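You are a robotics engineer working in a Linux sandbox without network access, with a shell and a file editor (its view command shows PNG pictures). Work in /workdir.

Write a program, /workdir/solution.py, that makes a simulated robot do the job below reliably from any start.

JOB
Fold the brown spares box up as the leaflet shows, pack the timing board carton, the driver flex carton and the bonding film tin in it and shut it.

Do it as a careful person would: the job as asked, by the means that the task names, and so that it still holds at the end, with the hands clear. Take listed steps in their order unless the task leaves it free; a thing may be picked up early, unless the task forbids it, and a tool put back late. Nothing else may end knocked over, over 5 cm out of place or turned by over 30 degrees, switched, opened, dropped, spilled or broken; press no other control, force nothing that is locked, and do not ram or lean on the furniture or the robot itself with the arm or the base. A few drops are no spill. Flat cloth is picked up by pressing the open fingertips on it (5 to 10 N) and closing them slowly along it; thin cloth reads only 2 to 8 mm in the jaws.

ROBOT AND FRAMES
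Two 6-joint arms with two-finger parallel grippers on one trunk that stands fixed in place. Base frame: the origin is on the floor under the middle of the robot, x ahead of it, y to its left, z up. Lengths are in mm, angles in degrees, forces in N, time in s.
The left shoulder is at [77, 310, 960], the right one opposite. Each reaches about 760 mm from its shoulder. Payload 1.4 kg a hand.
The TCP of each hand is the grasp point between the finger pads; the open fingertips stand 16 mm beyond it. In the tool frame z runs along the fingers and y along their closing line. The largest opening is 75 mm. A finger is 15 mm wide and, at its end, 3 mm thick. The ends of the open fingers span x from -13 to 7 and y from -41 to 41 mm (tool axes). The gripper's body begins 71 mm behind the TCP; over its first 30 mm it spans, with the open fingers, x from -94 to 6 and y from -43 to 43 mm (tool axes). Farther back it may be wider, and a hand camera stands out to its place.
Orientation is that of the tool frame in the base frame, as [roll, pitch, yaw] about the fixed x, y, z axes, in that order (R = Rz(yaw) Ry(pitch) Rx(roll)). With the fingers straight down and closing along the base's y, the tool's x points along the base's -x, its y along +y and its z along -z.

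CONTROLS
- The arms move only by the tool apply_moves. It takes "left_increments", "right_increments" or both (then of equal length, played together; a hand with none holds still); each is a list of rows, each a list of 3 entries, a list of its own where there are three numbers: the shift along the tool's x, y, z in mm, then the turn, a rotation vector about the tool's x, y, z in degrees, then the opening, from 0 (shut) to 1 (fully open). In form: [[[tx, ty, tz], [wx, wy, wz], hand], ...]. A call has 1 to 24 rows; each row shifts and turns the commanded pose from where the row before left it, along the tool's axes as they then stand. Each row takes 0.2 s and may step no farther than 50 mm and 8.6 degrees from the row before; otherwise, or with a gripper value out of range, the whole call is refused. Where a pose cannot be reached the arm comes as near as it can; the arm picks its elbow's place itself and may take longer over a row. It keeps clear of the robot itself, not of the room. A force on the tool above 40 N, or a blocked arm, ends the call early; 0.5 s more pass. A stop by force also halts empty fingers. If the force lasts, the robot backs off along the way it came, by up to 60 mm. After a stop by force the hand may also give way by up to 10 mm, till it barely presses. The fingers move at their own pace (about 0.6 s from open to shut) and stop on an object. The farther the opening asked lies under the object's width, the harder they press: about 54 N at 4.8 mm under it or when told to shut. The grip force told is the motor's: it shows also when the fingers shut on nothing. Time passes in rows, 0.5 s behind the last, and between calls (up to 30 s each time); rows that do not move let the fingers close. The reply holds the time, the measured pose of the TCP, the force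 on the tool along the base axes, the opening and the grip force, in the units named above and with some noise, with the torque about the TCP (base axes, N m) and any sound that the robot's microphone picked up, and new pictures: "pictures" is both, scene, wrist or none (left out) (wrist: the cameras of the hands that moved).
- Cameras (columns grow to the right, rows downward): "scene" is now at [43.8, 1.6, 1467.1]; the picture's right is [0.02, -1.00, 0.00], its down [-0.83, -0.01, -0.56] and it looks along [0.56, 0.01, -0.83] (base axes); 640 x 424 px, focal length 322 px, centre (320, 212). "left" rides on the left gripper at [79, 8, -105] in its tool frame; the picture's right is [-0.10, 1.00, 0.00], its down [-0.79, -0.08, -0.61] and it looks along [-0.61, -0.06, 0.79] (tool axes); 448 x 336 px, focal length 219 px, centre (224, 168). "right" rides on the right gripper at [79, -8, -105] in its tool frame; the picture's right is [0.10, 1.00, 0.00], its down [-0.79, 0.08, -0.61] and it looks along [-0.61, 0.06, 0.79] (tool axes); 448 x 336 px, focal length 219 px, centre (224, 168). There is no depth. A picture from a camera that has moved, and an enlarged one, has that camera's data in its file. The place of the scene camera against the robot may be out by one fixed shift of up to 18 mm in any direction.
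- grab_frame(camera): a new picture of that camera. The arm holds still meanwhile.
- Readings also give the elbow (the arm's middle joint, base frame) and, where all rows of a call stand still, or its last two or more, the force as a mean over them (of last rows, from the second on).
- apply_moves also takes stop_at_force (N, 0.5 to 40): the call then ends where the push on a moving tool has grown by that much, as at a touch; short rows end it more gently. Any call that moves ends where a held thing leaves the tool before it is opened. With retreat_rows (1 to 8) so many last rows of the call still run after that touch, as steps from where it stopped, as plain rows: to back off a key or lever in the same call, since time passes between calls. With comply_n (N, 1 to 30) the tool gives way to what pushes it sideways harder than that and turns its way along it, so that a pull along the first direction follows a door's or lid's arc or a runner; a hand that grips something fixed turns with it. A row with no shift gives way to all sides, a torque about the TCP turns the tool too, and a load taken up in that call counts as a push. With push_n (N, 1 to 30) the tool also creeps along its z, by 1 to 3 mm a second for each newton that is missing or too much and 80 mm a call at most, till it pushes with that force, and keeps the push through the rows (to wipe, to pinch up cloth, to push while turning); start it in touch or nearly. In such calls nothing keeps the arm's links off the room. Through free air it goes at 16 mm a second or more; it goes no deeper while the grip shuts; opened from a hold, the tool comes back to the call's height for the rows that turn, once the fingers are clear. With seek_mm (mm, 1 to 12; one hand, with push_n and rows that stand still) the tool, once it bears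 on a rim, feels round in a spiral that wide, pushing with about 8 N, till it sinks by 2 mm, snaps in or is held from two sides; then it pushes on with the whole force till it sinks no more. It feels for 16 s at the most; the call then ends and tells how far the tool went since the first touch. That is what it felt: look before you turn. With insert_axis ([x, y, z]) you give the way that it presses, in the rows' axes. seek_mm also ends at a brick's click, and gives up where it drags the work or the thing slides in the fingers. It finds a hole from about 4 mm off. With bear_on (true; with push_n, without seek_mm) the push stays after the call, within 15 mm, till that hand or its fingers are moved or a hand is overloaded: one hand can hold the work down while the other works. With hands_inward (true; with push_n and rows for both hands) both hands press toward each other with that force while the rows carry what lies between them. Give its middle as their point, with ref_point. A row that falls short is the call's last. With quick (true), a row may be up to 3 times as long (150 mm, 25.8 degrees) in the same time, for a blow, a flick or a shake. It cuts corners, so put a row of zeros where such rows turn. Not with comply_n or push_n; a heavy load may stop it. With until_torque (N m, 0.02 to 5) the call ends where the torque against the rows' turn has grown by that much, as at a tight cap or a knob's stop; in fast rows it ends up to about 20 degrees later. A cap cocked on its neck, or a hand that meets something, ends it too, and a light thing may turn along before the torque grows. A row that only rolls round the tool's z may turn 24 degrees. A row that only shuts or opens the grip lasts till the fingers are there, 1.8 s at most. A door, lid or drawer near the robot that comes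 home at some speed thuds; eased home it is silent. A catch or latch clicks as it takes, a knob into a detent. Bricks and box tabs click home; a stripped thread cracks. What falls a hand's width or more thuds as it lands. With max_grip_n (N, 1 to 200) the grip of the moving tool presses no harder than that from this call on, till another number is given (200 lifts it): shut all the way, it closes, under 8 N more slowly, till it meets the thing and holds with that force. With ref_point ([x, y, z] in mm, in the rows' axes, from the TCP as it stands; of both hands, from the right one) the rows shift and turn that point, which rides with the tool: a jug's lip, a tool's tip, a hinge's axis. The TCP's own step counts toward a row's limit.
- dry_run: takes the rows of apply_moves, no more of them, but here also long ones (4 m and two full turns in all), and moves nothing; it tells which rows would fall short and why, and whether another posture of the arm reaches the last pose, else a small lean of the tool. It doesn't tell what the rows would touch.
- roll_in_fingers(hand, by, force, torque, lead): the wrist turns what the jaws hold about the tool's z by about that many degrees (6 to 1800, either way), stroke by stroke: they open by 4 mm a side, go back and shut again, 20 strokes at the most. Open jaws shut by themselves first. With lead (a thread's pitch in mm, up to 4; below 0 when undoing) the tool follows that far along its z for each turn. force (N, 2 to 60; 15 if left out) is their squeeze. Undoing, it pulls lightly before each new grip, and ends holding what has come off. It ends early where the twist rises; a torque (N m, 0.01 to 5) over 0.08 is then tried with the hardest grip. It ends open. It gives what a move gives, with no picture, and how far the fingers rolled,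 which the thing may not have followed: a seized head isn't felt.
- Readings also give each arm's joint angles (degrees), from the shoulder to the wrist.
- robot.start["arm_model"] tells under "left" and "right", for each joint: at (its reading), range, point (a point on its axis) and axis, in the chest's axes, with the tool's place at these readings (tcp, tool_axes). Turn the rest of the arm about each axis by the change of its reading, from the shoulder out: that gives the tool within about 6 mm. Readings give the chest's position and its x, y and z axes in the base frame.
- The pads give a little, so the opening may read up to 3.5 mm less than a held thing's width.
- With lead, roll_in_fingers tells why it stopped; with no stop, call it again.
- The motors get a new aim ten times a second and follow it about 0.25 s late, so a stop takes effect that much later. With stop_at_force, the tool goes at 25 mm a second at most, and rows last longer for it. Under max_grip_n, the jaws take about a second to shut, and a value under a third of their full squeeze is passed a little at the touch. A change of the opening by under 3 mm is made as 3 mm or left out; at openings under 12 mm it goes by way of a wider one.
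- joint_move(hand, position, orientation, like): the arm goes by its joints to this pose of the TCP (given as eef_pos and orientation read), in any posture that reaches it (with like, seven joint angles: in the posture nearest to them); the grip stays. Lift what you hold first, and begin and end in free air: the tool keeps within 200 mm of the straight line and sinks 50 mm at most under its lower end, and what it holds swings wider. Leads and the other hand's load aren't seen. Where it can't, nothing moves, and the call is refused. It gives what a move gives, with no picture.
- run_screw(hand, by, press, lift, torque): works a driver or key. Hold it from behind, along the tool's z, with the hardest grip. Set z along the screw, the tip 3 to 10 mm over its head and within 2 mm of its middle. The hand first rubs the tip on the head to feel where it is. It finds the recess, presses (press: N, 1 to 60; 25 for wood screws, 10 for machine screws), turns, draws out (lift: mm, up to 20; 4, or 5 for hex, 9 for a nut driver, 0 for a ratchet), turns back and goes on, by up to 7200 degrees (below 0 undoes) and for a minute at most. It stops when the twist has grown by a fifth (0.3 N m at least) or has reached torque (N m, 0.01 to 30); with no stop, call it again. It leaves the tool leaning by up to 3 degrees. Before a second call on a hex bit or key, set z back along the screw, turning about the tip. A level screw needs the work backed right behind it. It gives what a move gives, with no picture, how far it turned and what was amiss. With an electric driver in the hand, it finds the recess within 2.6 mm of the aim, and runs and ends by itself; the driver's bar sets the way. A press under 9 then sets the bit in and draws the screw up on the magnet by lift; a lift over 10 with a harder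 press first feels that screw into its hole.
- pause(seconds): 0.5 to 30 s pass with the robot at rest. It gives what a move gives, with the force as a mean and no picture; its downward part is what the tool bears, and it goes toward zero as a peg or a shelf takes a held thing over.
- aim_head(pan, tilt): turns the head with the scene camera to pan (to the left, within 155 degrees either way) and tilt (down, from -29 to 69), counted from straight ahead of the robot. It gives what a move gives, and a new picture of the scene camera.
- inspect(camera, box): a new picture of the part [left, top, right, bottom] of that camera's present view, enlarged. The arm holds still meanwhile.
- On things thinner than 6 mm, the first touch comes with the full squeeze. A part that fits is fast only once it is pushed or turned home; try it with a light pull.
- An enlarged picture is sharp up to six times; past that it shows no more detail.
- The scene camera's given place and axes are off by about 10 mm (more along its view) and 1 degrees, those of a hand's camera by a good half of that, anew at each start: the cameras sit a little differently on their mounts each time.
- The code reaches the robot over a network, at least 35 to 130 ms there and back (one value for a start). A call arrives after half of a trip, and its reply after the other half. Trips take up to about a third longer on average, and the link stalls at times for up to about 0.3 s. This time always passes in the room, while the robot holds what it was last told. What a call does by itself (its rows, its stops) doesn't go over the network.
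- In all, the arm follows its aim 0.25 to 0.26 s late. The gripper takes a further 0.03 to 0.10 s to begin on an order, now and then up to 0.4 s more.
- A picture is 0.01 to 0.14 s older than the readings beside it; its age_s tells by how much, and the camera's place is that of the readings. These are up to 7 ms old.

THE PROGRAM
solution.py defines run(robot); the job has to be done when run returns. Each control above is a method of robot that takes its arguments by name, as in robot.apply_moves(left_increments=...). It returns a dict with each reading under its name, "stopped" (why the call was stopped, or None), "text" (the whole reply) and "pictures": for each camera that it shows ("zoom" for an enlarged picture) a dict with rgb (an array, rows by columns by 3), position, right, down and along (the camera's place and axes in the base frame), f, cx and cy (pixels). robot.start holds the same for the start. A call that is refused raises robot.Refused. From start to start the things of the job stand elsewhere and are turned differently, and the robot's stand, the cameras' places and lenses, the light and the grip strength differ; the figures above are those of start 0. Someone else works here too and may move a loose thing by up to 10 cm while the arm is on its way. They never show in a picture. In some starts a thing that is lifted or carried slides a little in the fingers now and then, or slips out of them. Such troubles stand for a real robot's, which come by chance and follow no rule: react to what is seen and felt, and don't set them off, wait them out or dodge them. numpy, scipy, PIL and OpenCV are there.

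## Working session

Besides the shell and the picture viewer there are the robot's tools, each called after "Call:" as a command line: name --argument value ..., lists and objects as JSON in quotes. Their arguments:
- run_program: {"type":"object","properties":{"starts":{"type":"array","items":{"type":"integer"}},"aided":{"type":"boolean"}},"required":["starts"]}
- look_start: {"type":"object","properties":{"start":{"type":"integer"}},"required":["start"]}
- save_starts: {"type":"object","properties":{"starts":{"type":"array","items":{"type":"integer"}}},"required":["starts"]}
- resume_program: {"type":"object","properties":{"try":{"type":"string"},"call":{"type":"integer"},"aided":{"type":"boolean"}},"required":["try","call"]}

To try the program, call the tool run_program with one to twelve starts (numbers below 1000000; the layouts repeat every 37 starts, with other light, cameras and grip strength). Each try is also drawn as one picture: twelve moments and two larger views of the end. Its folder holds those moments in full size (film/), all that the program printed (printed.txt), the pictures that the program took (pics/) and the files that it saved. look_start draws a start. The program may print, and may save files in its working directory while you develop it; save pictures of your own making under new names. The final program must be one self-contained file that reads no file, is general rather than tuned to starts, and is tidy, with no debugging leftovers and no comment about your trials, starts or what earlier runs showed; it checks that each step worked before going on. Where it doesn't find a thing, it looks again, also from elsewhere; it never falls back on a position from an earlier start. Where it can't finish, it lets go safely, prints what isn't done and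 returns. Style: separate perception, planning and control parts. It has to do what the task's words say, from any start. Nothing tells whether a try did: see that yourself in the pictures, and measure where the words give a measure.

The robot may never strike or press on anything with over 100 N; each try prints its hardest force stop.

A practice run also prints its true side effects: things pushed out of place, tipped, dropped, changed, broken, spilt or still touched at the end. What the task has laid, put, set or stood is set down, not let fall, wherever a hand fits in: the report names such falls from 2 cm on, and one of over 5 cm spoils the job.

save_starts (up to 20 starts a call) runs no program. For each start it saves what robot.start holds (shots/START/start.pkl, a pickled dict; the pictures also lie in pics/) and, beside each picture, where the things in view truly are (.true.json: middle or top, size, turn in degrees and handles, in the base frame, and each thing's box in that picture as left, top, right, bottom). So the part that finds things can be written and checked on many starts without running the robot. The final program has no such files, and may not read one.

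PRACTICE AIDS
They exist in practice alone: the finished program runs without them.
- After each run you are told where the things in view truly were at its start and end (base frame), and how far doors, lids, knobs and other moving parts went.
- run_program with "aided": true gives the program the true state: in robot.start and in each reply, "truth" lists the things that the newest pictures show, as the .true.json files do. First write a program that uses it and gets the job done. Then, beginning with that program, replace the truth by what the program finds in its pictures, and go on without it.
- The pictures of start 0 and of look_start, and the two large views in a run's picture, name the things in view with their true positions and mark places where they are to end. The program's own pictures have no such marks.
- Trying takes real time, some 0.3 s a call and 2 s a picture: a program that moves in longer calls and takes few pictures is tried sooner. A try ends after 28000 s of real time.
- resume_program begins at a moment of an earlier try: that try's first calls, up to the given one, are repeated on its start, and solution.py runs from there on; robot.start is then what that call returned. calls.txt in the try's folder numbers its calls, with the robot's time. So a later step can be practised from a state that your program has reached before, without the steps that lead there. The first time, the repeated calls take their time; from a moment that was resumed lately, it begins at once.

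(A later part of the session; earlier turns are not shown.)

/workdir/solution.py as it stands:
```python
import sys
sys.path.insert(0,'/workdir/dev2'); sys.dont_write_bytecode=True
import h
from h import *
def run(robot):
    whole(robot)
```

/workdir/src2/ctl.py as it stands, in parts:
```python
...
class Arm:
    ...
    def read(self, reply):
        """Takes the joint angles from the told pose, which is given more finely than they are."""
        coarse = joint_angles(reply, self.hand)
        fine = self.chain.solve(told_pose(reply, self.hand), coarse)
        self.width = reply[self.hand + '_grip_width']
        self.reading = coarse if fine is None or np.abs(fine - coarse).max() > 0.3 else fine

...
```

```bash
cd /workdir; cat dev2/build.py; cat src2/geo.py src2/blank.py
```

```text
"""Joins src2 into one file: build.py OUT"""
import re,sys
HEAD='''"""Folds the brown spares box, packs the two cartons and the tin in it, and shuts it.

The arms are soft and their readings are off, so the program first learns their errors from pictures of the flat
blank. It then follows the leaflet: sides, ears, rolled front wall, back wall, the lid's wings and flap, packing,
shutting. Each step is checked by sight or by feel, and tried again if it has gone wrong.

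Parts: geometry, the box's model, perception, control, what is known of the table, planning, the job.
"""
'''
parts=[]
for n in 'geo blank see ctl bench plan job'.split():
    s=open(f'/workdir/src2/{n}.py').read()
    parts.append(re.sub(r'^from \w+ import \*\n+','',s).rstrip('\n'))
open(sys.argv[1],'w').write(HEAD+'\n'+'\n\n\n'.join(parts)+'\n')
from contextlib import suppress
from functools import partial
from itertools import product

import cv2
import numpy as np
from scipy import ndimage
from scipy.optimize import least_squares
from scipy.spatial.transform import Rotation

# =============================================================================
# Geometry. Poses are 4 x 4 matrices; lengths in mm, angles in degrees.
# =============================================================================

X, Y, Z = np.eye(3)


class Trouble(Exception):
    """A step of the job cannot be finished."""


def sin(degrees):
    return np.sin(np.radians(degrees))


def cos(degrees):
    return np.cos(np.radians(degrees))


def direction(degrees):
    return np.array([cos(degrees), sin(degrees)])


def length(vector):
    return float(np.linalg.norm(vector))


def wrap(degrees, period=360.0):
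    """The same angle between minus and plus half a period."""
    return (degrees + period / 2) % period - period / 2


def rot(axis, degrees):
    x, y, z = np.asarray(axis) / length(axis)
    cross = np.array([[0, -z, y], [z, 0, -x], [-y, x, 0]])
    return np.eye(3) + sin(degrees) * cross + (1 - cos(degrees)) * cross @ cross


def rotvec(rotation):
    return Rotation.from_matrix(rotation).as_rotvec(degrees=True)


def frame(rotation=np.eye(3), origin=(0, 0, 0)):
    pose = np.eye(4)
    pose[:3, :3], pose[:3, 3] = rotation, origin
    return pose


def level(x, y, z, yaw):
    return frame(rot(Z, yaw), [x, y, z])


def shift(offset):
    return frame(origin=offset)


def turn_about(point, axis, degrees):
    rotation = rot(axis, degrees)
    return frame(rotation, point - rotation @ point)


def nudge(twist):
    """The pose for a shift followed by a rotation vector."""
    return frame(Rotation.from_rotvec(twist[3:], degrees=True).as_matrix(), twist[:3])


def twist_of(pose):
    return np.r_[pose[:3, 3], rotvec(pose[:3, :3])]


def inverse(pose):
    return frame(pose[:3, :3].T, -pose[:3, :3].T @ pose[:3, 3])


def apply(pose, points):
    return np.asarray(points, float) @ pose[:3, :3].T + pose[:3, 3]


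def yaw_of(pose):
    return float(np.degrees(np.arctan2(pose[1, 0], pose[0, 0])))


def apart(first, last):
    """How far two level poses lie apart, and by how much they are turned against each other."""
    return length(last[:2, 3] - first[:2, 3]), abs(wrap(yaw_of(last) - yaw_of(first)))


def is_near(first, last, distance, turn):
    return bool(np.all(np.less(apart(first, last), (distance, turn))))


def between(first, last, part):
    return first @ nudge(twist_of(inverse(first) @ last) * part)


def steps_between(first, last, stride, turn):
    """How many steps of at most this stride and turn lead from one pose to another."""
    twist = twist_of(inverse(first) @ last)
    return int(np.ceil(max(length(twist[:3]) / stride, length(twist[3:]) / turn, 1)))


def cuboid(xs, ys, zs):
    return np.array(list(product(xs, ys, zs)), float)


def orthonormal(*columns):
    return Rotation.from_matrix(np.column_stack(columns)).as_matrix()
from geo import *

# =============================================================================
# The box. Its frame lies on the table under the middle of its base: x to the
# right, y towards the lid, z up. A crease reads 0 when flat and 90 when folded.
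# =============================================================================

CARD = 2.7
LEFT, RIGHT = SIDES = (-1, 1)
BLANK_MIDDLE = np.array([0, 56.0, 0])


def mirrored(outline):
    return [(-x, y) for x, y in outline[::-1]]


def symmetric(half):
    return half + mirrored(half)


class Panel:
    """A flat part of the blank and the crease that joins it to its parent."""

    def __init__(self, parent, crease, axis, outline):
        self.parent = parent
        self.crease = np.array([*crease, CARD / 2])
        self.axis = np.array(axis, float)
        self.outline = np.array(outline, float)


def die_cut():
    """The panels by name, parents first, with their outlines counter-clockwise."""
    panels = {
        'base': Panel(None, (0, 0), X, symmetric([(86.5, -69), (86.5, 69)])),
        'front': Panel('base', (0, -69), -X, symmetric([(88, -114.2), (88, -74), (86.8, -69)])),
        'top': Panel('front', (0, -114.2), -X, symmetric([(83.5, -120.9), (83.9, -114.2)])),
        'inner': Panel('top', (0, -120.9), -X, symmetric(
            [(29.9, -162.7), (31.8, -165.7), (63.3, -165.7), (65.1, -162.7), (81, -162.7), (83.5, -120.9)])),
        'back': Panel('base', (0, 69), X, symmetric([(86.5, 69), (86.5, 113.8)])),
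        'lid': Panel('back', (0, 113.8), X, symmetric([(82.9, 113.8), (82.9, 241.8)])),
        'flap': Panel('lid', (0, 241.8), X, symmetric([(77.1, 241.8), (65.7, 278.8)])),
    }
    for side, place in ((RIGHT, list), (LEFT, mirrored)):
        panels['side', side] = Panel('base', (86.5 * side, 0), -side * Y, place(
            [(86.5, -65.8), (131.7, -65.8), (131.7, 65.8), (86.5, 65.8)]))
        panels['front ear', side] = Panel(('side', side), (0, -65.8), -X, place(
            [(89.9, -65.8), (89.9, -123.6), (119.8, -123.6), (129.7, -103.4), (129.7, -65.8)]))
        panels['back ear', side] = Panel(('side', side), (0, 65.8), X, place(
            [(89.9, 65.8), (129.7, 65.8), (129.7, 98.5), (120.1, 117.8), (89.9, 117.8)]))
        panels['wing', side] = Panel('lid', (82 * side, 0), -side * Y, place(
            [(82, 120.4), (89.3, 121.8), (97.9, 128.3), (107.8, 140.5), (119.3, 160.8), (119.3, 220.8), (82, 236)]))
    return panels


PANELS = die_cut()
SLOTS = [np.array(place([(29.4, -64), (29.4, -59.8), (66.1, -59.8), (66.1, -64)])) for place in (list, mirrored)]


def panel_poses(folds):
    """For each panel, the pose that takes it from the flat blank to where these crease angles put it."""
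    poses = {'base': np.eye(4)}
    for name, panel in PANELS.items():
        if panel.parent:
            poses[name] = poses[panel.parent] @ turn_about(panel.crease, panel.axis, folds[name])
    return poses


def on_card(point):
    def within(outline):
        return cv2.pointPolygonTest(np.float32(outline), (float(point[0]), float(point[1])), True) > -0.01
    return any(within(panel.outline) for panel in PANELS.values()) and not any(map(within, SLOTS))


def edge_points(outline):
    """Points 5 mm apart along an outline, and its direction at each."""
    samples = []
    for first, last in zip(outline, np.roll(outline, -1, 0)):
        span = length(last - first)
        along = np.r_[last - first, 0] / span
        count = int(span / 5) if span > 8 else 0
        samples += [(np.r_[first, 0] + along * (2.5 + (span - 5) * (k + 0.5) / count), along) for k in range(count)]
    return np.array(samples).transpose(1, 0, 2)


def flat_rim():
    """Points along the cut edges of the flat blank, their directions, and the ways that lead off the card."""
    outlines = [panel.outline for panel in PANELS.values()] + SLOTS
    points, tangents = np.hstack([edge_points(outline) for outline in outlines])
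    normals = np.cross(tangents, Z)
    cut = [not on_card(point) for point in points + 1.2 * normals]
    return points[cut] + Z * CARD, tangents[cut], normals[cut]


RIM, RIM_TANGENTS, RIM_NORMALS = flat_rim()
RIM_SLITS = np.array([on_card(point) for point in RIM + 6 * RIM_NORMALS])
EDGES = {name: edge_points(panel.outline) for name, panel in PANELS.items()}
CORNERS = {name: np.array([[*corner, z] for z in (0, CARD) for corner in panel.outline])
           for name, panel in PANELS.items()}


def panel_corners(box, folds):
    return [apply(box @ pose, CORNERS[name]) for name, pose in panel_poses(folds).items()]


def panel_edges(box, folds, along=0.0):
    """Points along all edges of all panels, on both faces; each moved on by so much along its edge."""
    return np.vstack([apply(box @ pose, EDGES[name][0] + along * EDGES[name][1] + Z * face)
                      for name, pose in panel_poses(folds).items() for face in (0, CARD)])


def with_walls(side, front_ear, back_ear):
    """Crease angles that are the same on the left and on the right."""
    return {(name, each): angle for each in SIDES
            for name, angle in (('side', side), ('front ear', front_ear), ('back ear', back_ear))}


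FLAT = {name: 0.0 for name in PANELS}
TRAY = {**FLAT, **with_walls(90, 90, 87), 'front': 90, 'top': 90, 'inner': 90}
SHUT = {**TRAY, 'back': 88, 'lid': 92, 'flap': 88, ('wing', LEFT): 90, ('wing', RIGHT): 90}


class Item:
    """A thing to be packed. Its frame lies under its middle, with x along its length."""

    HEIGHT = 18.0

    def __init__(self, name, hue, size, berth, symmetry):
        self.name = name
        self.hue = hue              # direction of its colour in the plane of log red/green and log blue/green
        self.size = np.array(size)
        self.berth = berth          # its place in the box, lengthwise along y
        self.symmetry = symmetry    # a turn after which it grips and packs as before
        self.round = symmetry < 90
        if self.round:
            outline = direction(np.arange(0, 360, 10)).T * self.size / 2
        else:
            corners = np.array([[1, 1], [-1, 1], [-1, -1], [1, -1]]) * self.size / 2
            outline = np.vstack([corners, edge_points(corners)[0, :, :2]])
        self.points = np.array([[*point, z] for z in (0, self.HEIGHT) for point in outline])
        self.radius = float(np.linalg.norm(outline, axis=1).max())

    def turns(self):
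        """The turns about its upright axis that leave it as it was."""
        return [level(0, 0, 0, yaw) for yaw in range(0, 360, self.symmetry)]

    def berths(self, box):
        return [box @ level(*self.berth, CARD, 90) @ turn for turn in self.turns()]


ITEMS = [Item('timing board carton', 21, (92, 46), (-41, 2), 180),
         Item('driver flex carton', 125, (50, 46), (35, 32), 90),
         Item('bonding film tin', -134, (46, 46), (35, -22), 30)]
```

```bash
cd /workdir; cat src2/see.py
```

```text
from blank import *

# =============================================================================
# Perception
# =============================================================================

CARD_HUE = -54


def log_colours(rgb):
    """Each pixel's log red/green and log blue/green."""
    logs = np.log(cv2.GaussianBlur(np.float32(rgb), (0, 0), 0.8) + 8)
    return logs[..., ::2] - logs[..., 1:2]


def colour_cast(picture):
    """The colour that grey has for this camera."""
    rgb = np.asarray(picture['rgb'])
    return np.median(log_colours(rgb)[rgb[..., 1] > np.percentile(rgb[..., 1], 30)], axis=0)


def sample(image, pixels, outside=np.nan):
    return ndimage.map_coordinates(image, [pixels[..., 1], pixels[..., 0]], order=1, cval=outside)


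class View:
    """A picture with its camera."""

    def __init__(self, picture, cast=0.0):
        self.rgb = np.asarray(picture['rgb'])
        self.focal = picture['f']
        self.centre = np.array([picture['cx'], picture['cy']]) - 0.5
        self.pose = frame(orthonormal(picture['right'], picture['down'], picture['along']), picture['position'])
        self.colours = log_colours(self.rgb) - cast
        self.brown = cv2.GaussianBlur(np.float32(self.rgb[..., 0]) - self.rgb[..., 2], (0, 0), 0.7)
        self.card = np.float32(self.tint(CARD_HUE, 0.8) > 0.15)
        self.hidden = np.zeros_like(self.card)

    def hide(self, solids, margin):
        """Marks what these convex solids, given by their corners, may cover."""
        mask = filled(self.card.shape, [self.project(corners) for corners in solids])
        self.hidden = cv2.dilate(mask, np.ones((2 * margin + 1,) * 2))

    def tint(self, hue, strictness=1.2):
        """How strongly each pixel has this hue."""
        along, across = self.colours @ direction(hue), self.colours @ direction(hue + 90)
        return np.float32(along - strictness * np.abs(across))

    def project(self, points, camera=None):
        seen = apply(inverse(self.pose if camera is None else camera), points)
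        return self.centre + self.focal * seen[..., :2] / np.maximum(seen[..., 2:], 1)

    def plan(self, image, xs, ys, height, outside=0.0):
        """The image as seen from straight above, on a level plane."""
        x, y = np.meshgrid(xs, ys, indexing='ij')
        pixels = np.float32(self.project(np.stack([x, y, np.full_like(x, height)], -1)))
        return cv2.remap(image, pixels[..., 0], pixels[..., 1], cv2.INTER_LINEAR, borderValue=outside)

    def behind(self, points, height):
        """The places of a level plane that these points hide."""
        eye = self.pose[:3, 3]
        return eye + (points - eye) * (height - eye[2]) / (points[:, 2:] - eye[2])

    def silhouette(self, box, folds):
        return filled(self.rgb.shape[:2], [self.project(corners) for corners in panel_corners(box, folds)])


def filled(shape, point_sets):
    """A mask with the convex hulls of the point sets, given as columns and rows."""
    mask = np.zeros(shape, np.uint8)
    for points in point_sets:
        cv2.fillConvexPoly(mask, cv2.convexHull(np.int32(np.round(points * 16))), 1, shift=4)
    return np.float32(mask)


def search_box(view, guess, folds, distance, most_turn):
    """The box's pose, within this distance and turn of the guess, that covers the most of the card's colour."""
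    cell, reach, height = 5.0, 380.0, guess[2, 3]
    xs, ys = np.arange(-200, 1100, cell), np.arange(-900, 900, cell)
    card = view.plan((view.card - 0.3) * (1 - view.hidden), xs, ys, height)
    size = int(2 * reach / cell) + 1
    too_far = np.hypot(xs[:1 - size, None] + reach - guess[0, 3], ys[:1 - size] + reach - guess[1, 3]) > distance
    best = (-np.inf, guess)
    for turn in range(-most_turn, most_turn + 1, 3):
        pose = guess @ frame(rot(Z, turn))
        shadows = [view.behind(corners, height) - pose[:3, 3] for corners in panel_corners(pose, folds)]
        shape = filled((size, size), [(shadow[:, 1::-1] + reach) / cell for shadow in shadows])
        cover = np.where(too_far, -np.inf, cv2.matchTemplate(card, shape, cv2.TM_CCORR))
        row, column = np.unravel_index(cover.argmax(), cover.shape)
        if cover.max() > best[0]:
            best = (cover.max(), frame(pose[:3, :3], [xs[row] + reach, ys[column] + reach, height]))
    return best[1]


def search_folds(view, box, folds, free):
    """The angles of the free creases with which the box covers the most of the card's colour."""
    gain = (view.card - 0.5) * (1 - view.hidden)
    degree = 0.3 * (view.focal / length(box[:3, 3] - view.pose[:3, 3])) ** 2

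    def merit(trial):
        change = sum(abs(trial[name] - folds[name]) for name in free)
        return (view.silhouette(box, trial) * gain).sum() - degree * change

    best = folds
    if 'back' in free and 'lid' in free:
        best = max([best] + [{**best, 'back': back, 'lid': lid} for back, lid in product(range(0, 91, 10), repeat=2)],
                   key=merit)
    for name in free:
        angles = np.arange(best[name] % 6 - 18, 125 if name == 'flap' else 102, 6)
        best = max(({**best, name: angle} for angle in angles), key=merit)
    return best


def across(pixels, further):
    """Unit vectors square to the ways from some pixels to others."""
    ways = further - pixels
    return np.c_[ways[:, 1], -ways[:, 0]] / (np.linalg.norm(ways, axis=1)[:, None] + 1e-9)


def card_ends(view, pixels, normals, reach):
    """Where the card ends in the picture, within reach of each pixel along its normal; and which ends were found."""
    offsets = np.arange(-reach - 1, reach + 1.01, 0.5)
    profiles = sample(view.brown, pixels[:, None] + offsets[None, :, None] * normals[:, None])
    drops = np.nan_to_num(profiles[:, :-4] - profiles[:, 4:])
    peak = np.clip(drops.argmax(1), 1, drops.shape[1] - 2)
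    before, at, after = (drops[np.arange(len(peak)), peak + k] for k in (-1, 0, 1))
    fine = np.clip(0.5 * (before - after) / np.minimum(before - 2 * at + after, -1e-6), -1, 1)
    ends = pixels + (offsets[peak + 2] + 0.5 * fine)[:, None] * normals
    found = np.isfinite(profiles).all(1) & (at > 8) & (at >= before) & (at >= after)
    return ends, found & (sample(view.hidden, ends, 1) < 0.1)


def fit_ends(pixels_for, ends, normals, damping, reach):
    """The change that brings a model's pixels onto the card's ends, its information matrix, and how many then fit."""
    def misses(change):
        return ((pixels_for(change) - ends) * normals).sum(1)

    change = np.zeros(len(damping))
    for turn in range(8):
        miss = misses(change)
        if turn % 4 == 0:
            slopes = np.array([(misses(change + step) - miss) / 1e-3 for step in np.eye(len(change)) * 1e-3]).T
        weights = 1 / (1 + (miss / max(0.3, 0.5 * reach * 0.7 ** turn)) ** 2) ** 2
        information = slopes.T @ (slopes * weights[:, None]) + np.diag(damping) * (0.001 if reach < 7 else 0.03)
        change -= np.linalg.solve(information, slopes.T @ (weights * miss))
    return change, information, np.abs(misses(change))


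def locate_camera(view, box, reaches=(30, 20, 12, 8, 5, 3, 2, 2)):
    """The true pose of the camera from the flat blank in its picture, its covariance, and how many points fit."""
    camera = inverse(box) @ view.pose
    for reach in reaches:
        pixels = view.project(RIM, camera)
        normals = across(pixels, view.project(RIM + RIM_TANGENTS, camera))
        normals *= np.sign((normals * (view.project(RIM + RIM_NORMALS, camera) - pixels)).sum(1))[:, None]
        ends, found = card_ends(view, pixels, normals, reach)
        found &= ~(RIM_SLITS & (reach > 3))
        if found.sum() < 15:
            return view.pose, None, 0
        twist, information, misses = fit_ends(lambda change: view.project(RIM[found], camera @ nudge(change)),
                                              ends[found], normals[found], [1, 1, 1, 9, 9, 9], reach)
        camera = camera @ nudge(twist)
    return box @ camera, np.linalg.inv(information), int((misses < 1).sum())


def fit_box(view, box, folds, free, reaches):
    """The box's pose and the free creases' angles that fit its outline to the picture; and the share that fits."""
    def changed(change):
        return box @ level(*change[:2], 0, change[2]), {**folds, **{
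            name: folds[name] + angle for name, angle in zip(free, change[3:])}}

    for reach in reaches:
        mask = view.silhouette(box, folds)
        pixels = view.project(panel_edges(box, folds))
        normals = across(pixels, view.project(panel_edges(box, folds, 1.0)))
        normals *= np.where(sample(mask, pixels + 4 * normals, 1) < 0.5, 1, -1)[:, None]
        outer = (sample(mask, pixels + 1.4 * normals, 1) < 0.5) & (sample(mask, pixels + 6 * normals, 1) < 0.5)
        outer &= sample(view.hidden, pixels, 1) < 0.1
        ends, found = card_ends(view, pixels, normals, reach)
        found &= outer
        if found.sum() < 15:
            return box, folds, 0.0
        change, _, misses = fit_ends(lambda change: view.project(panel_edges(*changed(change))[found]),
                                     ends[found], normals[found], [1, 1, 4] + [300] * len(free), reach)
        box, folds = changed(change)
    return box, folds, float((misses < 2.5).sum() / outer.sum())


def locate_box(view, box, folds, free):
    """As fit_box, from a rough pose and with no good guess of the free creases' angles."""
    box, folds, _ = fit_box(view, box, search_folds(view, box, folds, free), (), (16, 12, 8, 5))
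    return fit_box(view, box, search_folds(view, box, folds, free), free, (8, 5, 3, 2, 2))


def item_candidates(view, item, table, edge, count=4):
    """The places beyond the table's near edge where the picture has the most of the item's colour."""
    xs, ys = np.arange(edge + 10, 720, 4), np.arange(-560.0, 560, 4)
    tint = np.maximum(view.plan(view.tint(item.hue), xs, ys, table + Item.HEIGHT / 2), 0) ** 2
    blobs = ndimage.gaussian_filter(tint, 4) - ndimage.gaussian_filter(tint, 12)
    rows, columns = np.nonzero(blobs == ndimage.maximum_filter(blobs, 21))
    order = np.argsort(-blobs[rows, columns])[:count]
    return [np.array([xs[rows[k]], ys[columns[k]], table]) for k in order]


def locate_item(view, item, near):
    """The pose of the item, if the picture shows it near this place and at its height."""
    around = filled(view.card.shape, [view.project(near + item.points * [1, 1, 0] * (1 + 45 / item.size.min()) @ turn)
                                      for turn in (rot(Z, yaw) for yaw in range(0, 180, 20))])
    labels, count = ndimage.label(ndimage.binary_opening(view.tint(item.hue) > 0.22))
    sizes = np.bincount(labels[around > 0], minlength=count + 1)[1:]
    if not sizes.any():
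        return None
    rows, columns = np.nonzero(np.r_[False, sizes > 0.1 * sizes.max()][labels])
    ways = direction(np.arange(0, 360, 7.5))
    extents = (np.c_[columns, rows] @ ways).max(0)
    scale = view.focal / length(near - view.pose[:3, 3])

    def misses(place):
        """The top is sure to show its colour. The sides may lie in shadow or be hidden, so they count for less."""
        reaches = view.project(apply(level(*place[:2], near[2], place[2]), item.points)) @ ways
        whole, top = ((part.max(0) - extents) / scale - place[3] for part in (reaches, reaches[len(reaches) // 2:]))
        return np.r_[np.minimum(whole, 0.2 * whole) + np.maximum(top, 0), 3 * place[3]]

    fits = [least_squares(misses, [*near[:2], yaw, 0], loss='soft_l1', max_nfev=30)
            for yaw in ([0] if item.round else [0, 45, 90, 135])]
    fit = min(fits, key=lambda each: each.cost)
    return level(*fit.x[:2], near[2], fit.x[2]) if np.sqrt(np.mean(fit.fun ** 2)) < 6 else None


class Room:
    """The free part of the table: between its near edge and the foot of the leaflet."""

    def __init__(self, view, table):
        xs, ys = np.arange(150.0, 1000, 4), np.arange(-400.0, 400, 4)
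        white = view.plan(np.log(np.float32(view.rgb.min(2)) + 8), xs, ys, table)
        bare = (view.plan(view.card + view.hidden, xs, ys, table, 1) < 0.3) & ((xs > 350) & (xs < 600))[:, None]
        white -= np.median(white[bare])
        gap = (np.percentile(white, 60, axis=1) < -0.5) & (xs < 350)
        self.edge = xs[gap].max(initial=xs[0]) + 8
        paper = (white > 0.55 * np.percentile(white[xs > 600], 92)) & (xs > 540)[:, None]
        paper &= view.plan(view.hidden, xs, ys, table, 1) < 0.1
        labels, _ = ndimage.label(ndimage.binary_closing(ndimage.binary_opening(paper), iterations=2))
        rows, columns = np.nonzero(labels == 1 + np.bincount(labels.ravel(), minlength=2)[1:].argmax())
        if len(rows) < 400:
            raise Trouble('the leaflet is not to be seen')
        sheet = filled(paper.shape, [np.c_[columns, rows]])
        labels, count = ndimage.label(ndimage.binary_opening(sheet * view.plan(view.card, xs, ys, table) > 0.3))
        self.drawings = [cuboid(xs, ys, (table,))[labels.ravel() == k + 1] for k in range(count)]    # brown as card
        sheet[-1] = 1
        self.leaflet = np.c_[ndimage.minimum_filter1d(xs[sheet.argmax(0)], 15), ys]

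    def short_of_leaflet(self, points):
        """How far each of these points lies in front of the leaflet."""
        return np.interp(points[..., 1], self.leaflet[:, 1], self.leaflet[:, 0]) - points[..., 0]
```

```bash
cd /workdir; cat src2/ctl.py
```

```text
from see import *

# =============================================================================
# Control
# =============================================================================

HANDS = {LEFT: 'left', RIGHT: 'right'}
JOINTS = [0, 1, 3, 4, 5, 6]                                 # the readings that belong to driven joints
LAG = np.array([0.22, 0.95, 0.45, 0.5, 0.57, 0.42])          # how far friction holds each joint back
STIFFNESS = np.radians([80, 80, 80, 10, 10, 10]) * 1000     # of the motors, N mm per degree
FLEX = np.array([0.06, 0.05, 0.1, 0.4, 0.4, 0.4]) / 1000    # beyond the motors, degrees per N mm
PLAY = np.array([0.15, 0.0, 0.0, 0.05, 0.05, 0.05])         # of the gears, to either side
TIP = np.array([0.5, 0.0, 16.0])                            # between the ends of the fingers, in the tool frame
FULL_OPENING = 75.0
FINGER = np.vstack([cuboid((-5.5, 6.5), (0, 3), (16,)), cuboid((-80, 6.5), (0, 26), (-71,))])
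PALM = np.vstack([cuboid((-94, 6), (-45, 45), (-71, -101)), cuboid((-84, -4), (-40, 40), (-190,))])
CAMERA_ARM = cuboid((0, 95), (-24, 24), (-90, -125))
NO_PUSH = np.zeros(3)
TRUNK_CORNER = np.array([159.0, 859.0])                     # x and z of the upper front edge of the robot's stand
# The balls that the robot keeps off its stand: their centres in the tool frame, their radii, the finger they ride on.
BALL_CENTRES = np.array([[81, 0, -127]] + 2 * [[-71, 0, -80], [-19, 0, -45], [-2, 0, 0]], float)
BALL_RADII = np.array([30] + 2 * [48, 40, 24])
BALL_FINGERS = np.array([0, 1, 1, 1, -1, -1, -1])


def joint_angles(reply, hand):
    return np.array(reply[hand + '_joint angles'])[JOINTS]


def told_pose(reply, hand):
    rotation = Rotation.from_euler('xyz', reply[hand + '_orientation'], degrees=True).as_matrix()
    return frame(rotation, reply[hand + '_eef_pos'])


class Chain:
    """The kinematics of an arm as its controller has them."""

    def __init__(self, start, hand):
        model = start['arm_model'][hand]
        chest = Z * round(start['chest position'][2])
        self.zero = np.array(model['at'])[JOINTS]
        self.low, self.high = np.array(model['range'])[JOINTS].T
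        self.points = np.array(model['point'])[JOINTS] + chest
        self.axes = np.array(model['axis'])[JOINTS]
        self.tool = frame(orthonormal(*model['tool_axes']), model['tcp'] + chest)

    def links(self, angles):
        """The tool's pose, and a point and the axis of each joint."""
        pose, points, axes = np.eye(4), [], []
        for point, axis, angle in zip(self.points, self.axes, angles - self.zero):
            points.append(apply(pose, point))
            axes.append(pose[:3, :3] @ axis)
            pose = pose @ turn_about(point, axis, angle)
        return pose @ self.tool, np.array(points), np.array(axes)

    def pose(self, angles):
        return self.links(angles)[0]

    def solve(self, target, angles):
        """The joint angles near the given ones that reach the target, or None."""
        scale = np.array([1, 1, 1, 3, 3, 3.0])
        low, high = np.minimum(self.low, angles), np.maximum(self.high, angles)
        for _ in range(60):
            pose, points, axes = self.links(angles)
            error = np.r_[target[:3, 3] - pose[:3, 3], rotvec(target[:3, :3] @ pose[:3, :3].T)] * scale
            if np.abs(error).max() < 0.02:
                return angles
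            slopes = np.vstack([np.radians(np.cross(axes, pose[:3, 3] - points).T), axes.T]) * scale[:, None]
            change = np.linalg.solve(slopes.T @ slopes + 0.01 * np.eye(6), slopes.T @ error)
            angles = np.clip(angles + change * min(1, 20 / np.abs(change).max()), low, high)
        return None

    def trunk_margin(self, angles, opening):
        centres = apply(self.pose(angles), BALL_CENTRES + np.outer(BALL_FINGERS, Y * opening / 2))
        return (np.linalg.norm(np.maximum(centres[:, ::2] - TRUNK_CORNER, 0), axis=1) - BALL_RADII).min()

    def joint_margin(self, angles):
        return min(*(angles - self.low), *(self.high - angles), angles[2] - 30)

    def torques(self, angles, point, force):
        """The joint torques with which this point of the tool pushes with this force."""
        pose, points, axes = self.links(angles)
        return np.cross(axes, apply(pose, point) - points) @ force

    def weight_torques(self, angles):
        """The joint torques that carry the arm's own weight."""
        pose, points, axes = self.links(angles)
        middles = (points[1:4] + points[2:5]) / 2
        centres = [*middles, apply(pose, [-44, 0, -150]), apply(pose, [-35, 0, -90])]
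        torques = np.zeros(6)
        for link, (centre, weight) in enumerate(zip(centres, (13.7, 9.8, 4.4, 3.9, 6.9)), 2):
            torques[:link] += weight * np.cross(axes[:link], centre - points[:link])[:, 2]
        return torques


class Step:
    """What an arm is to do at one moment. What is left out stays as it was."""

    def __init__(self, pose=None, opening=None, push=None, point=None, angles=None):
        self.pose = pose            # of the tool
        self.opening = opening      # of the fingers
        self.push = push            # the force with which the tool is to push
        self.point = point          # the point of the tool that pushes
        self.angles = angles        # of the joints, worked out from the pose

    def towards(self, other, part, angles):
        """The step that lies this part of the way to another one."""
        def blend(mine, its):
            return mine if its is None else mine + (np.asarray(its, float) - mine) * part
        return Step(None, blend(self.opening, other.opening), blend(self.push, other.push),
                    blend(self.point, other.point), angles)


class Arm:
    """One soft arm: where it truly is, and the command that brings it to a pose with a push."""

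    def __init__(self, start, hand):
        self.hand = hand
        self.chain = Chain(start, hand)
        self.camera = inverse(told_pose(start, hand)) @ View(start['pictures'][hand]).pose
        self.offsets = np.zeros(6)          # true joint angles less their readings
        self.mount = np.eye(4)              # true place of the arm's foot against its told one
        self.lens = np.eye(4)               # true place of the hand camera against its told one
        self.sightings = 0                  # from how many these errors are known
        self.read(start)
        self.goal = Step(opening=self.width, point=TIP)
        self.forget_command()

    def read(self, reply):
        """Takes the joint angles from the told pose, which is given more finely than they are."""
        coarse = joint_angles(reply, self.hand)
        fine = self.chain.solve(told_pose(reply, self.hand), coarse)
        self.width = reply[self.hand + '_grip_width']
        self.reading = coarse if fine is None or np.abs(fine - coarse).max() > 0.3 else fine

    def forget_command(self):
        """Takes the present readings as the command, as the robot does after a stop."""
        self.command = self.reading.copy()
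        self.lead = np.zeros(6)             # against the friction
        self.trim = np.zeros(6)             # against the error that was left
        self.goal = Step(None, self.goal.opening, NO_PUSH, self.goal.point, self.angles)

    def slack(self, angles, strain):
        """How far the links lie beyond the readings when the command leads these by the strain."""
        friction = np.clip(strain, -LAG, LAG)
        torques = self.chain.weight_torques(angles) + STIFFNESS * (strain - friction)
        return self.offsets - FLEX * torques - PLAY * friction / LAG

    @property
    def angles(self):
        return self.reading + self.slack(self.reading, self.command - self.reading)

    @property
    def pose(self):
        return self.pose_at(self.angles)

    @property
    def aim(self):
        return self.pose_at(self.goal.angles)

    @property
    def miss(self):
        """How far the pushing point is from its goal."""
        return apply(self.pose, self.goal.point) - apply(self.aim, self.goal.point)

    def pose_at(self, angles):
        return self.mount @ self.chain.pose(angles)

    def fingers(self):
        """The corners of each finger."""
        return [apply(self.pose, (FINGER + Y * self.width / 2) * [1, way, 1]) for way in (1, -1)]

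    def solids(self):
        """The corners of convex solids that enclose the arm and the hand."""
        joints = apply(self.mount, self.chain.links(self.angles)[1])[:, None] + cuboid(*[(-45, 45)] * 3)
        links = [np.vstack(pair) for pair in zip(joints[1:], joints[2:])]
        return links + [apply(self.pose, PALM), apply(self.pose, CAMERA_ARM)] + self.fingers()

    def solve(self, pose, near, opening=0.0):
        """The joint angles for the pose, or None. They keep off the trunk, or at least as far off as the arm is now."""
        angles = self.chain.solve(inverse(self.mount) @ pose, near)
        if angles is None:
            return None
        margin = self.chain.trunk_margin(angles - self.offsets, opening)
        if margin > 0 or margin > self.chain.trunk_margin(self.goal.angles - self.offsets, self.goal.opening) - 1:
            return angles
        return None

    def line(self, steps, stride=20.0, turn=5.0, rise=4.0, last=None, least=1):
        """A path along straight lines through the steps, by at most this stride, turn and rise of force a row."""
        path = [last or self.goal]
        for step in steps:
            first = path[-1]
            start = self.pose_at(first.angles)
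            end = start if step.pose is None else step.pose
            count = max(least, steps_between(start, end, stride, turn))
            if step.push is not None:
                count = max(count, int(np.ceil(length(step.push - first.push) / rise)))
            for k in range(1, count + 1):
                row = first.towards(step, k / count, None)
                row.angles = self.solve(between(start, end, k / count), path[-1].angles, row.opening)
                if row.angles is None:
                    raise Trouble(f'the {self.hand} hand cannot reach {end[:3, 3].round()}')
                path.append(row)
        return path[1:]

    def rest_of(self, path):
        """The part of a path that lies ahead."""
        return path[np.argmin([length(step.angles - self.angles) for step in path]):]

    def command_for(self, step):
        """The command for the next step: it leads by the friction and by the push."""
        change = step.angles - self.goal.angles
        self.lead = np.clip(self.lead + 6 * change, -LAG, LAG)
        self.trim *= 0.97 ** np.abs(change).max()
        self.goal = step
        strain = self.lead + self.trim + self.chain.torques(step.angles, step.point, step.push) / STIFFNESS
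        command = step.angles - self.slack(step.angles, strain) + strain
        return np.clip(command, self.chain.low + 0.1, self.chain.high - 0.1)

    def correct(self):
        """Changes lead and trim so that the joints make up what they still lack."""
        lack = self.goal.angles - self.angles
        pose, points, axes = self.chain.links(self.angles)
        levers = np.linalg.norm(np.cross(axes, apply(pose, self.goal.point) - points), axis=1)
        lacking = np.abs(np.radians(lack)) * levers > 0.5
        sliding = np.sign(lack) * self.lead > 0.5 * LAG
        self.trim += np.where(lacking & sliding, 0.8 * lack, 0)
        self.trim[lacking & ~sliding] = 0
        self.lead = np.where(lacking & ~sliding, np.sign(lack) * LAG * 0.7, self.lead)

    def push_lacking(self, axes):
        """The further push, along these axes, that would bring the pushing point to its goal."""
        levers = np.array([self.chain.torques(self.goal.angles, self.goal.point, axis) for axis in axes])
        compliance = np.radians(levers / STIFFNESS) @ levers.T
        return -np.linalg.solve(compliance, axes @ self.miss) @ axes

    def rows_needed(self, command):
        return steps_between(self.chain.pose(self.command), self.chain.pose(command), 44, 7.6)

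    def rows(self, command, count):
        """That many rows of apply_moves, which lead to the command."""
        poses = [self.chain.pose(self.command + (command - self.command) * k / count) for k in range(count + 1)]
        self.command = command
        twists = [twist_of(inverse(first) @ last) for first, last in zip(poses, poses[1:])]
        opening = float(np.clip(self.goal.opening / FULL_OPENING, 0, 1))
        return [[twist[:3].tolist(), twist[3:].tolist(), opening] for twist in twists]

    def calibrate(self, sightings):
        """Fits the arm's errors to sightings (reading, command, true pose of the camera, its covariance)."""
        spread = np.r_[[3.0] * 6, 6, 6, 6, 0.7, 0.7, 0.7, 15, 15, 15, 1, 1, 2]
        self.offsets = np.zeros(6)
        angles = [reading + self.slack(reading, command - reading) for reading, command, *_ in sightings]
        noise = np.diag([0.3, 0.3, 0.3, 0.1, 0.1, 0.1]) ** 2
        whiteners = [np.linalg.inv(np.linalg.cholesky(covariance + noise)) for *_, covariance in sightings]

        def mount(errors):
            return shift(self.chain.points[0]) @ nudge(errors[12:]) @ shift(-self.chain.points[0])

        def misses(errors):
            foot, lens = mount(errors), self.camera @ nudge(errors[6:12])
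            twists = [whitener @ twist_of(inverse(seen) @ foot @ self.chain.pose(q + errors[:6]) @ lens)
                      for q, whitener, (_, _, seen, _) in zip(angles, whiteners, sightings)]
            return np.r_[np.ravel(twists), errors / spread]

        errors = least_squares(misses, np.zeros(18), x_scale=spread, max_nfev=6).x
        fit = least_squares(misses, errors, x_scale=spread, loss='soft_l1', f_scale=2, max_nfev=10)
        self.offsets, self.lens, self.mount = fit.x[:6], nudge(fit.x[6:12]), mount(fit.x)
        self.goal.angles = self.angles
        return float(np.median(np.abs(fit.fun[:-18])))


class Rig:
    """Both arms and the cameras."""

    def __init__(self, robot):
        self.robot = robot
        self.arms = {side: Arm(robot.start, hand) for side, hand in HANDS.items()}
        self.casts = {camera: colour_cast(picture) for camera, picture in robot.start['pictures'].items()}
        self.head = None                    # the latest wide view of the scene camera
        self.head_error = np.eye(4)         # true pose of that camera against its told one
        self.ignored = []                   # sets of points that mark what is of no concern in its views
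        self.clock = robot.start['clock']
        self.clicks = 0

    def note(self, reply):
        self.clock = reply['clock']
        self.clicks += (reply.get('heard') or '').count('click')
        for arm in self.arms.values():
            arm.read(reply)
        return reply

    def synchronise(self, side):
        """Makes the robot's command and the one kept here the same, by a move to a stated pose."""
        arm = self.arms[side]
        pose = arm.chain.pose(arm.command)
        orientation = Rotation.from_matrix(pose[:3, :3]).as_euler('xyz', degrees=True)
        try:
            self.note(self.robot.joint_move(hand=arm.hand, position=pose[:3, 3].tolist(),
                                            orientation=orientation.tolist(),
                                            like=np.insert(arm.command, 2, 0).tolist()))
        except self.robot.Refused:
            arm.forget_command()

    def play(self, paths, **options):
        """Runs the arms together along their paths, given by side."""
        rows = {self.arms[side]: [] for side in paths}
        held = {arm: arm.width for arm in rows if arm.goal.opening == 0 and arm.width > 1.5}
        for k in range(max(map(len, paths.values()))):
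            commands = {arm: arm.command_for(path[min(k, len(path) - 1)]) for arm, path in zip(rows, paths.values())}
            count = max(arm.rows_needed(command) for arm, command in commands.items())
            for arm, command in commands.items():
                rows[arm] += arm.rows(command, count)
        for first in range(0, max(map(len, rows.values())), 24):
            increments = {arm.hand + '_increments': each[first:first + 24] for arm, each in rows.items()}
            try:
                reply = self.note(self.robot.apply_moves(**increments, **options))
                hitch = reply['stopped'] or ('out of reach' if 'out of reach' in reply['text'] else None)
            except self.robot.Refused as refusal:
                hitch = str(refusal)
            if hitch:
                rest = {side: arm.rest_of(paths.get(side, [arm.goal])) for side, arm in self.arms.items()}
                for side in SIDES:
                    self.arms[side].forget_command()
                for side in SIDES:
                    self.synchronise(side)
                if any(arm.width < width / 2 for arm, width in held.items()):
                    raise Trouble('a thing has slipped out of the fingers')
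                if 'left the tool' not in hitch:
                    raise Trouble(f'a move was cut short ({hitch})')
                return self.play(rest)      # only a panel has slid from between fingers that were guiding it

    def move(self, side, *steps, stride=20.0, turn=5.0, **options):
        self.play({side: self.arms[side].line(steps, stride, turn)}, **options)

    def move_both(self, steps, stride=20.0, turn=5.0, **options):
        """Moves the hands through their steps, given by side, so that they reach each step together."""
        paths = {side: [self.arms[side].goal] for side in steps}
        for together in zip(*steps.values()):
            count = max(len(self.arms[side].line([step], stride, turn, last=paths[side][-1]))
                        for side, step in zip(steps, together))
            for side, step in zip(steps, together):
                paths[side] += self.arms[side].line([step], last=paths[side][-1], least=count)
        self.play({side: path[1:] for side, path in paths.items()}, **options)

    def steer(self, side, *steps, axes=np.eye(3), stride=6.0, most=7.0):
        """Follows the steps against an uncertain resistance, mending the push along these axes after each row."""
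        arm, extra = self.arms[side], np.zeros(3)
        for row in arm.line(steps, stride):
            row.push = row.push + extra
            self.play({side: [row]})
            extra = extra + 0.7 * arm.push_lacking(np.array(axes))
            extra *= most / max(length(extra), most)

    def settle(self, *sides, within=1.2):
        """Corrects the commands till the hands, in free air, are at their goals; a little less strictly each time."""
        for allowance in np.linspace(0, 1.6, 8):
            astray = [side for side in sides if length(self.arms[side].miss) > within + allowance]
            if not astray:
                return
            for side in astray:
                self.arms[side].correct()
            self.play({side: [self.arms[side].goal] for side in astray})

    def grip(self, side, force, thickness, what):
        """Shuts the fingers with this force and checks that something of this thickness is between them."""
        self.move(side, Step(opening=0), max_grip_n=force)
        if abs(self.arms[side].width - thickness) > 4:
            self.move(side, Step(), Step())
        self.check_grip(side, thickness, what)

    def check_grip(self, side, thickness, what):
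        if not max(1.0, thickness - 6) < self.arms[side].width < thickness + 6:
            raise Trouble(f'the {HANDS[side]} hand does not hold {what}')

    def wait(self, seconds):
        self.note(self.robot.pause(seconds=seconds))

    def turn_head(self, pan, tilt):
        self.note(self.robot.aim_head(pan=pan, tilt=tilt))

    def picture(self, camera):
        return View(self.robot.grab_frame(camera=camera)['pictures'][camera], self.casts[camera])

    def hand_view(self, side):
        """A picture of this hand's camera, with the camera's true pose."""
        arm = self.arms[side]
        view = self.picture(arm.hand)
        view.pose = arm.pose @ arm.camera @ arm.lens
        view.hide(arm.fingers(), 12)
        return view

    def from_head(self, view, pose):
        view.pose = pose
        solids = [solid for arm in self.arms.values() for solid in arm.solids()]
        view.hide(solids + self.ignored, round(view.focal / 120))
        return view

    def scene_view(self):
        view = self.picture('scene')
        self.head = self.from_head(view, self.head_error @ view.pose)
        return self.head

    def close_view(self, points, margin):
        """An enlarged picture of the scene camera that shows these points with a margin in mm."""
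        pixels = self.head.project(points[:, None] + cuboid((-margin, margin), (-margin, margin), (0,))).reshape(-1, 2)
        size = np.array(self.head.rgb.shape[1::-1], float)
        half = size / 2 * min(1.0, (np.ptp(pixels, axis=0) / size).max())
        middle = np.clip((pixels.min(0) + pixels.max(0)) / 2, half, size - half)
        box = [int(round(edge)) for edge in (*(middle - half), *(middle + half))]
        picture = self.robot.inspect(camera='scene', box=box)['pictures']['zoom']
        return self.from_head(View(picture, self.casts['scene']), self.head.pose)

    def shift_world(self, correction):
        """Moves the frame in which all places are given."""
        self.head_error = correction @ self.head_error
        self.head.pose = correction @ self.head.pose
        for arm in self.arms.values():
            arm.mount = correction @ arm.mount
```

```bash
cd /workdir; python3 dev2/build.py solution.py; cp solution.py old/solution_090.py; python3 -c "import ast;ast.parse(open('solution.py').read())"; wc -l solution.py; grep -n "truth\|open(" solution.py
```

```text
2286 solution.py
```

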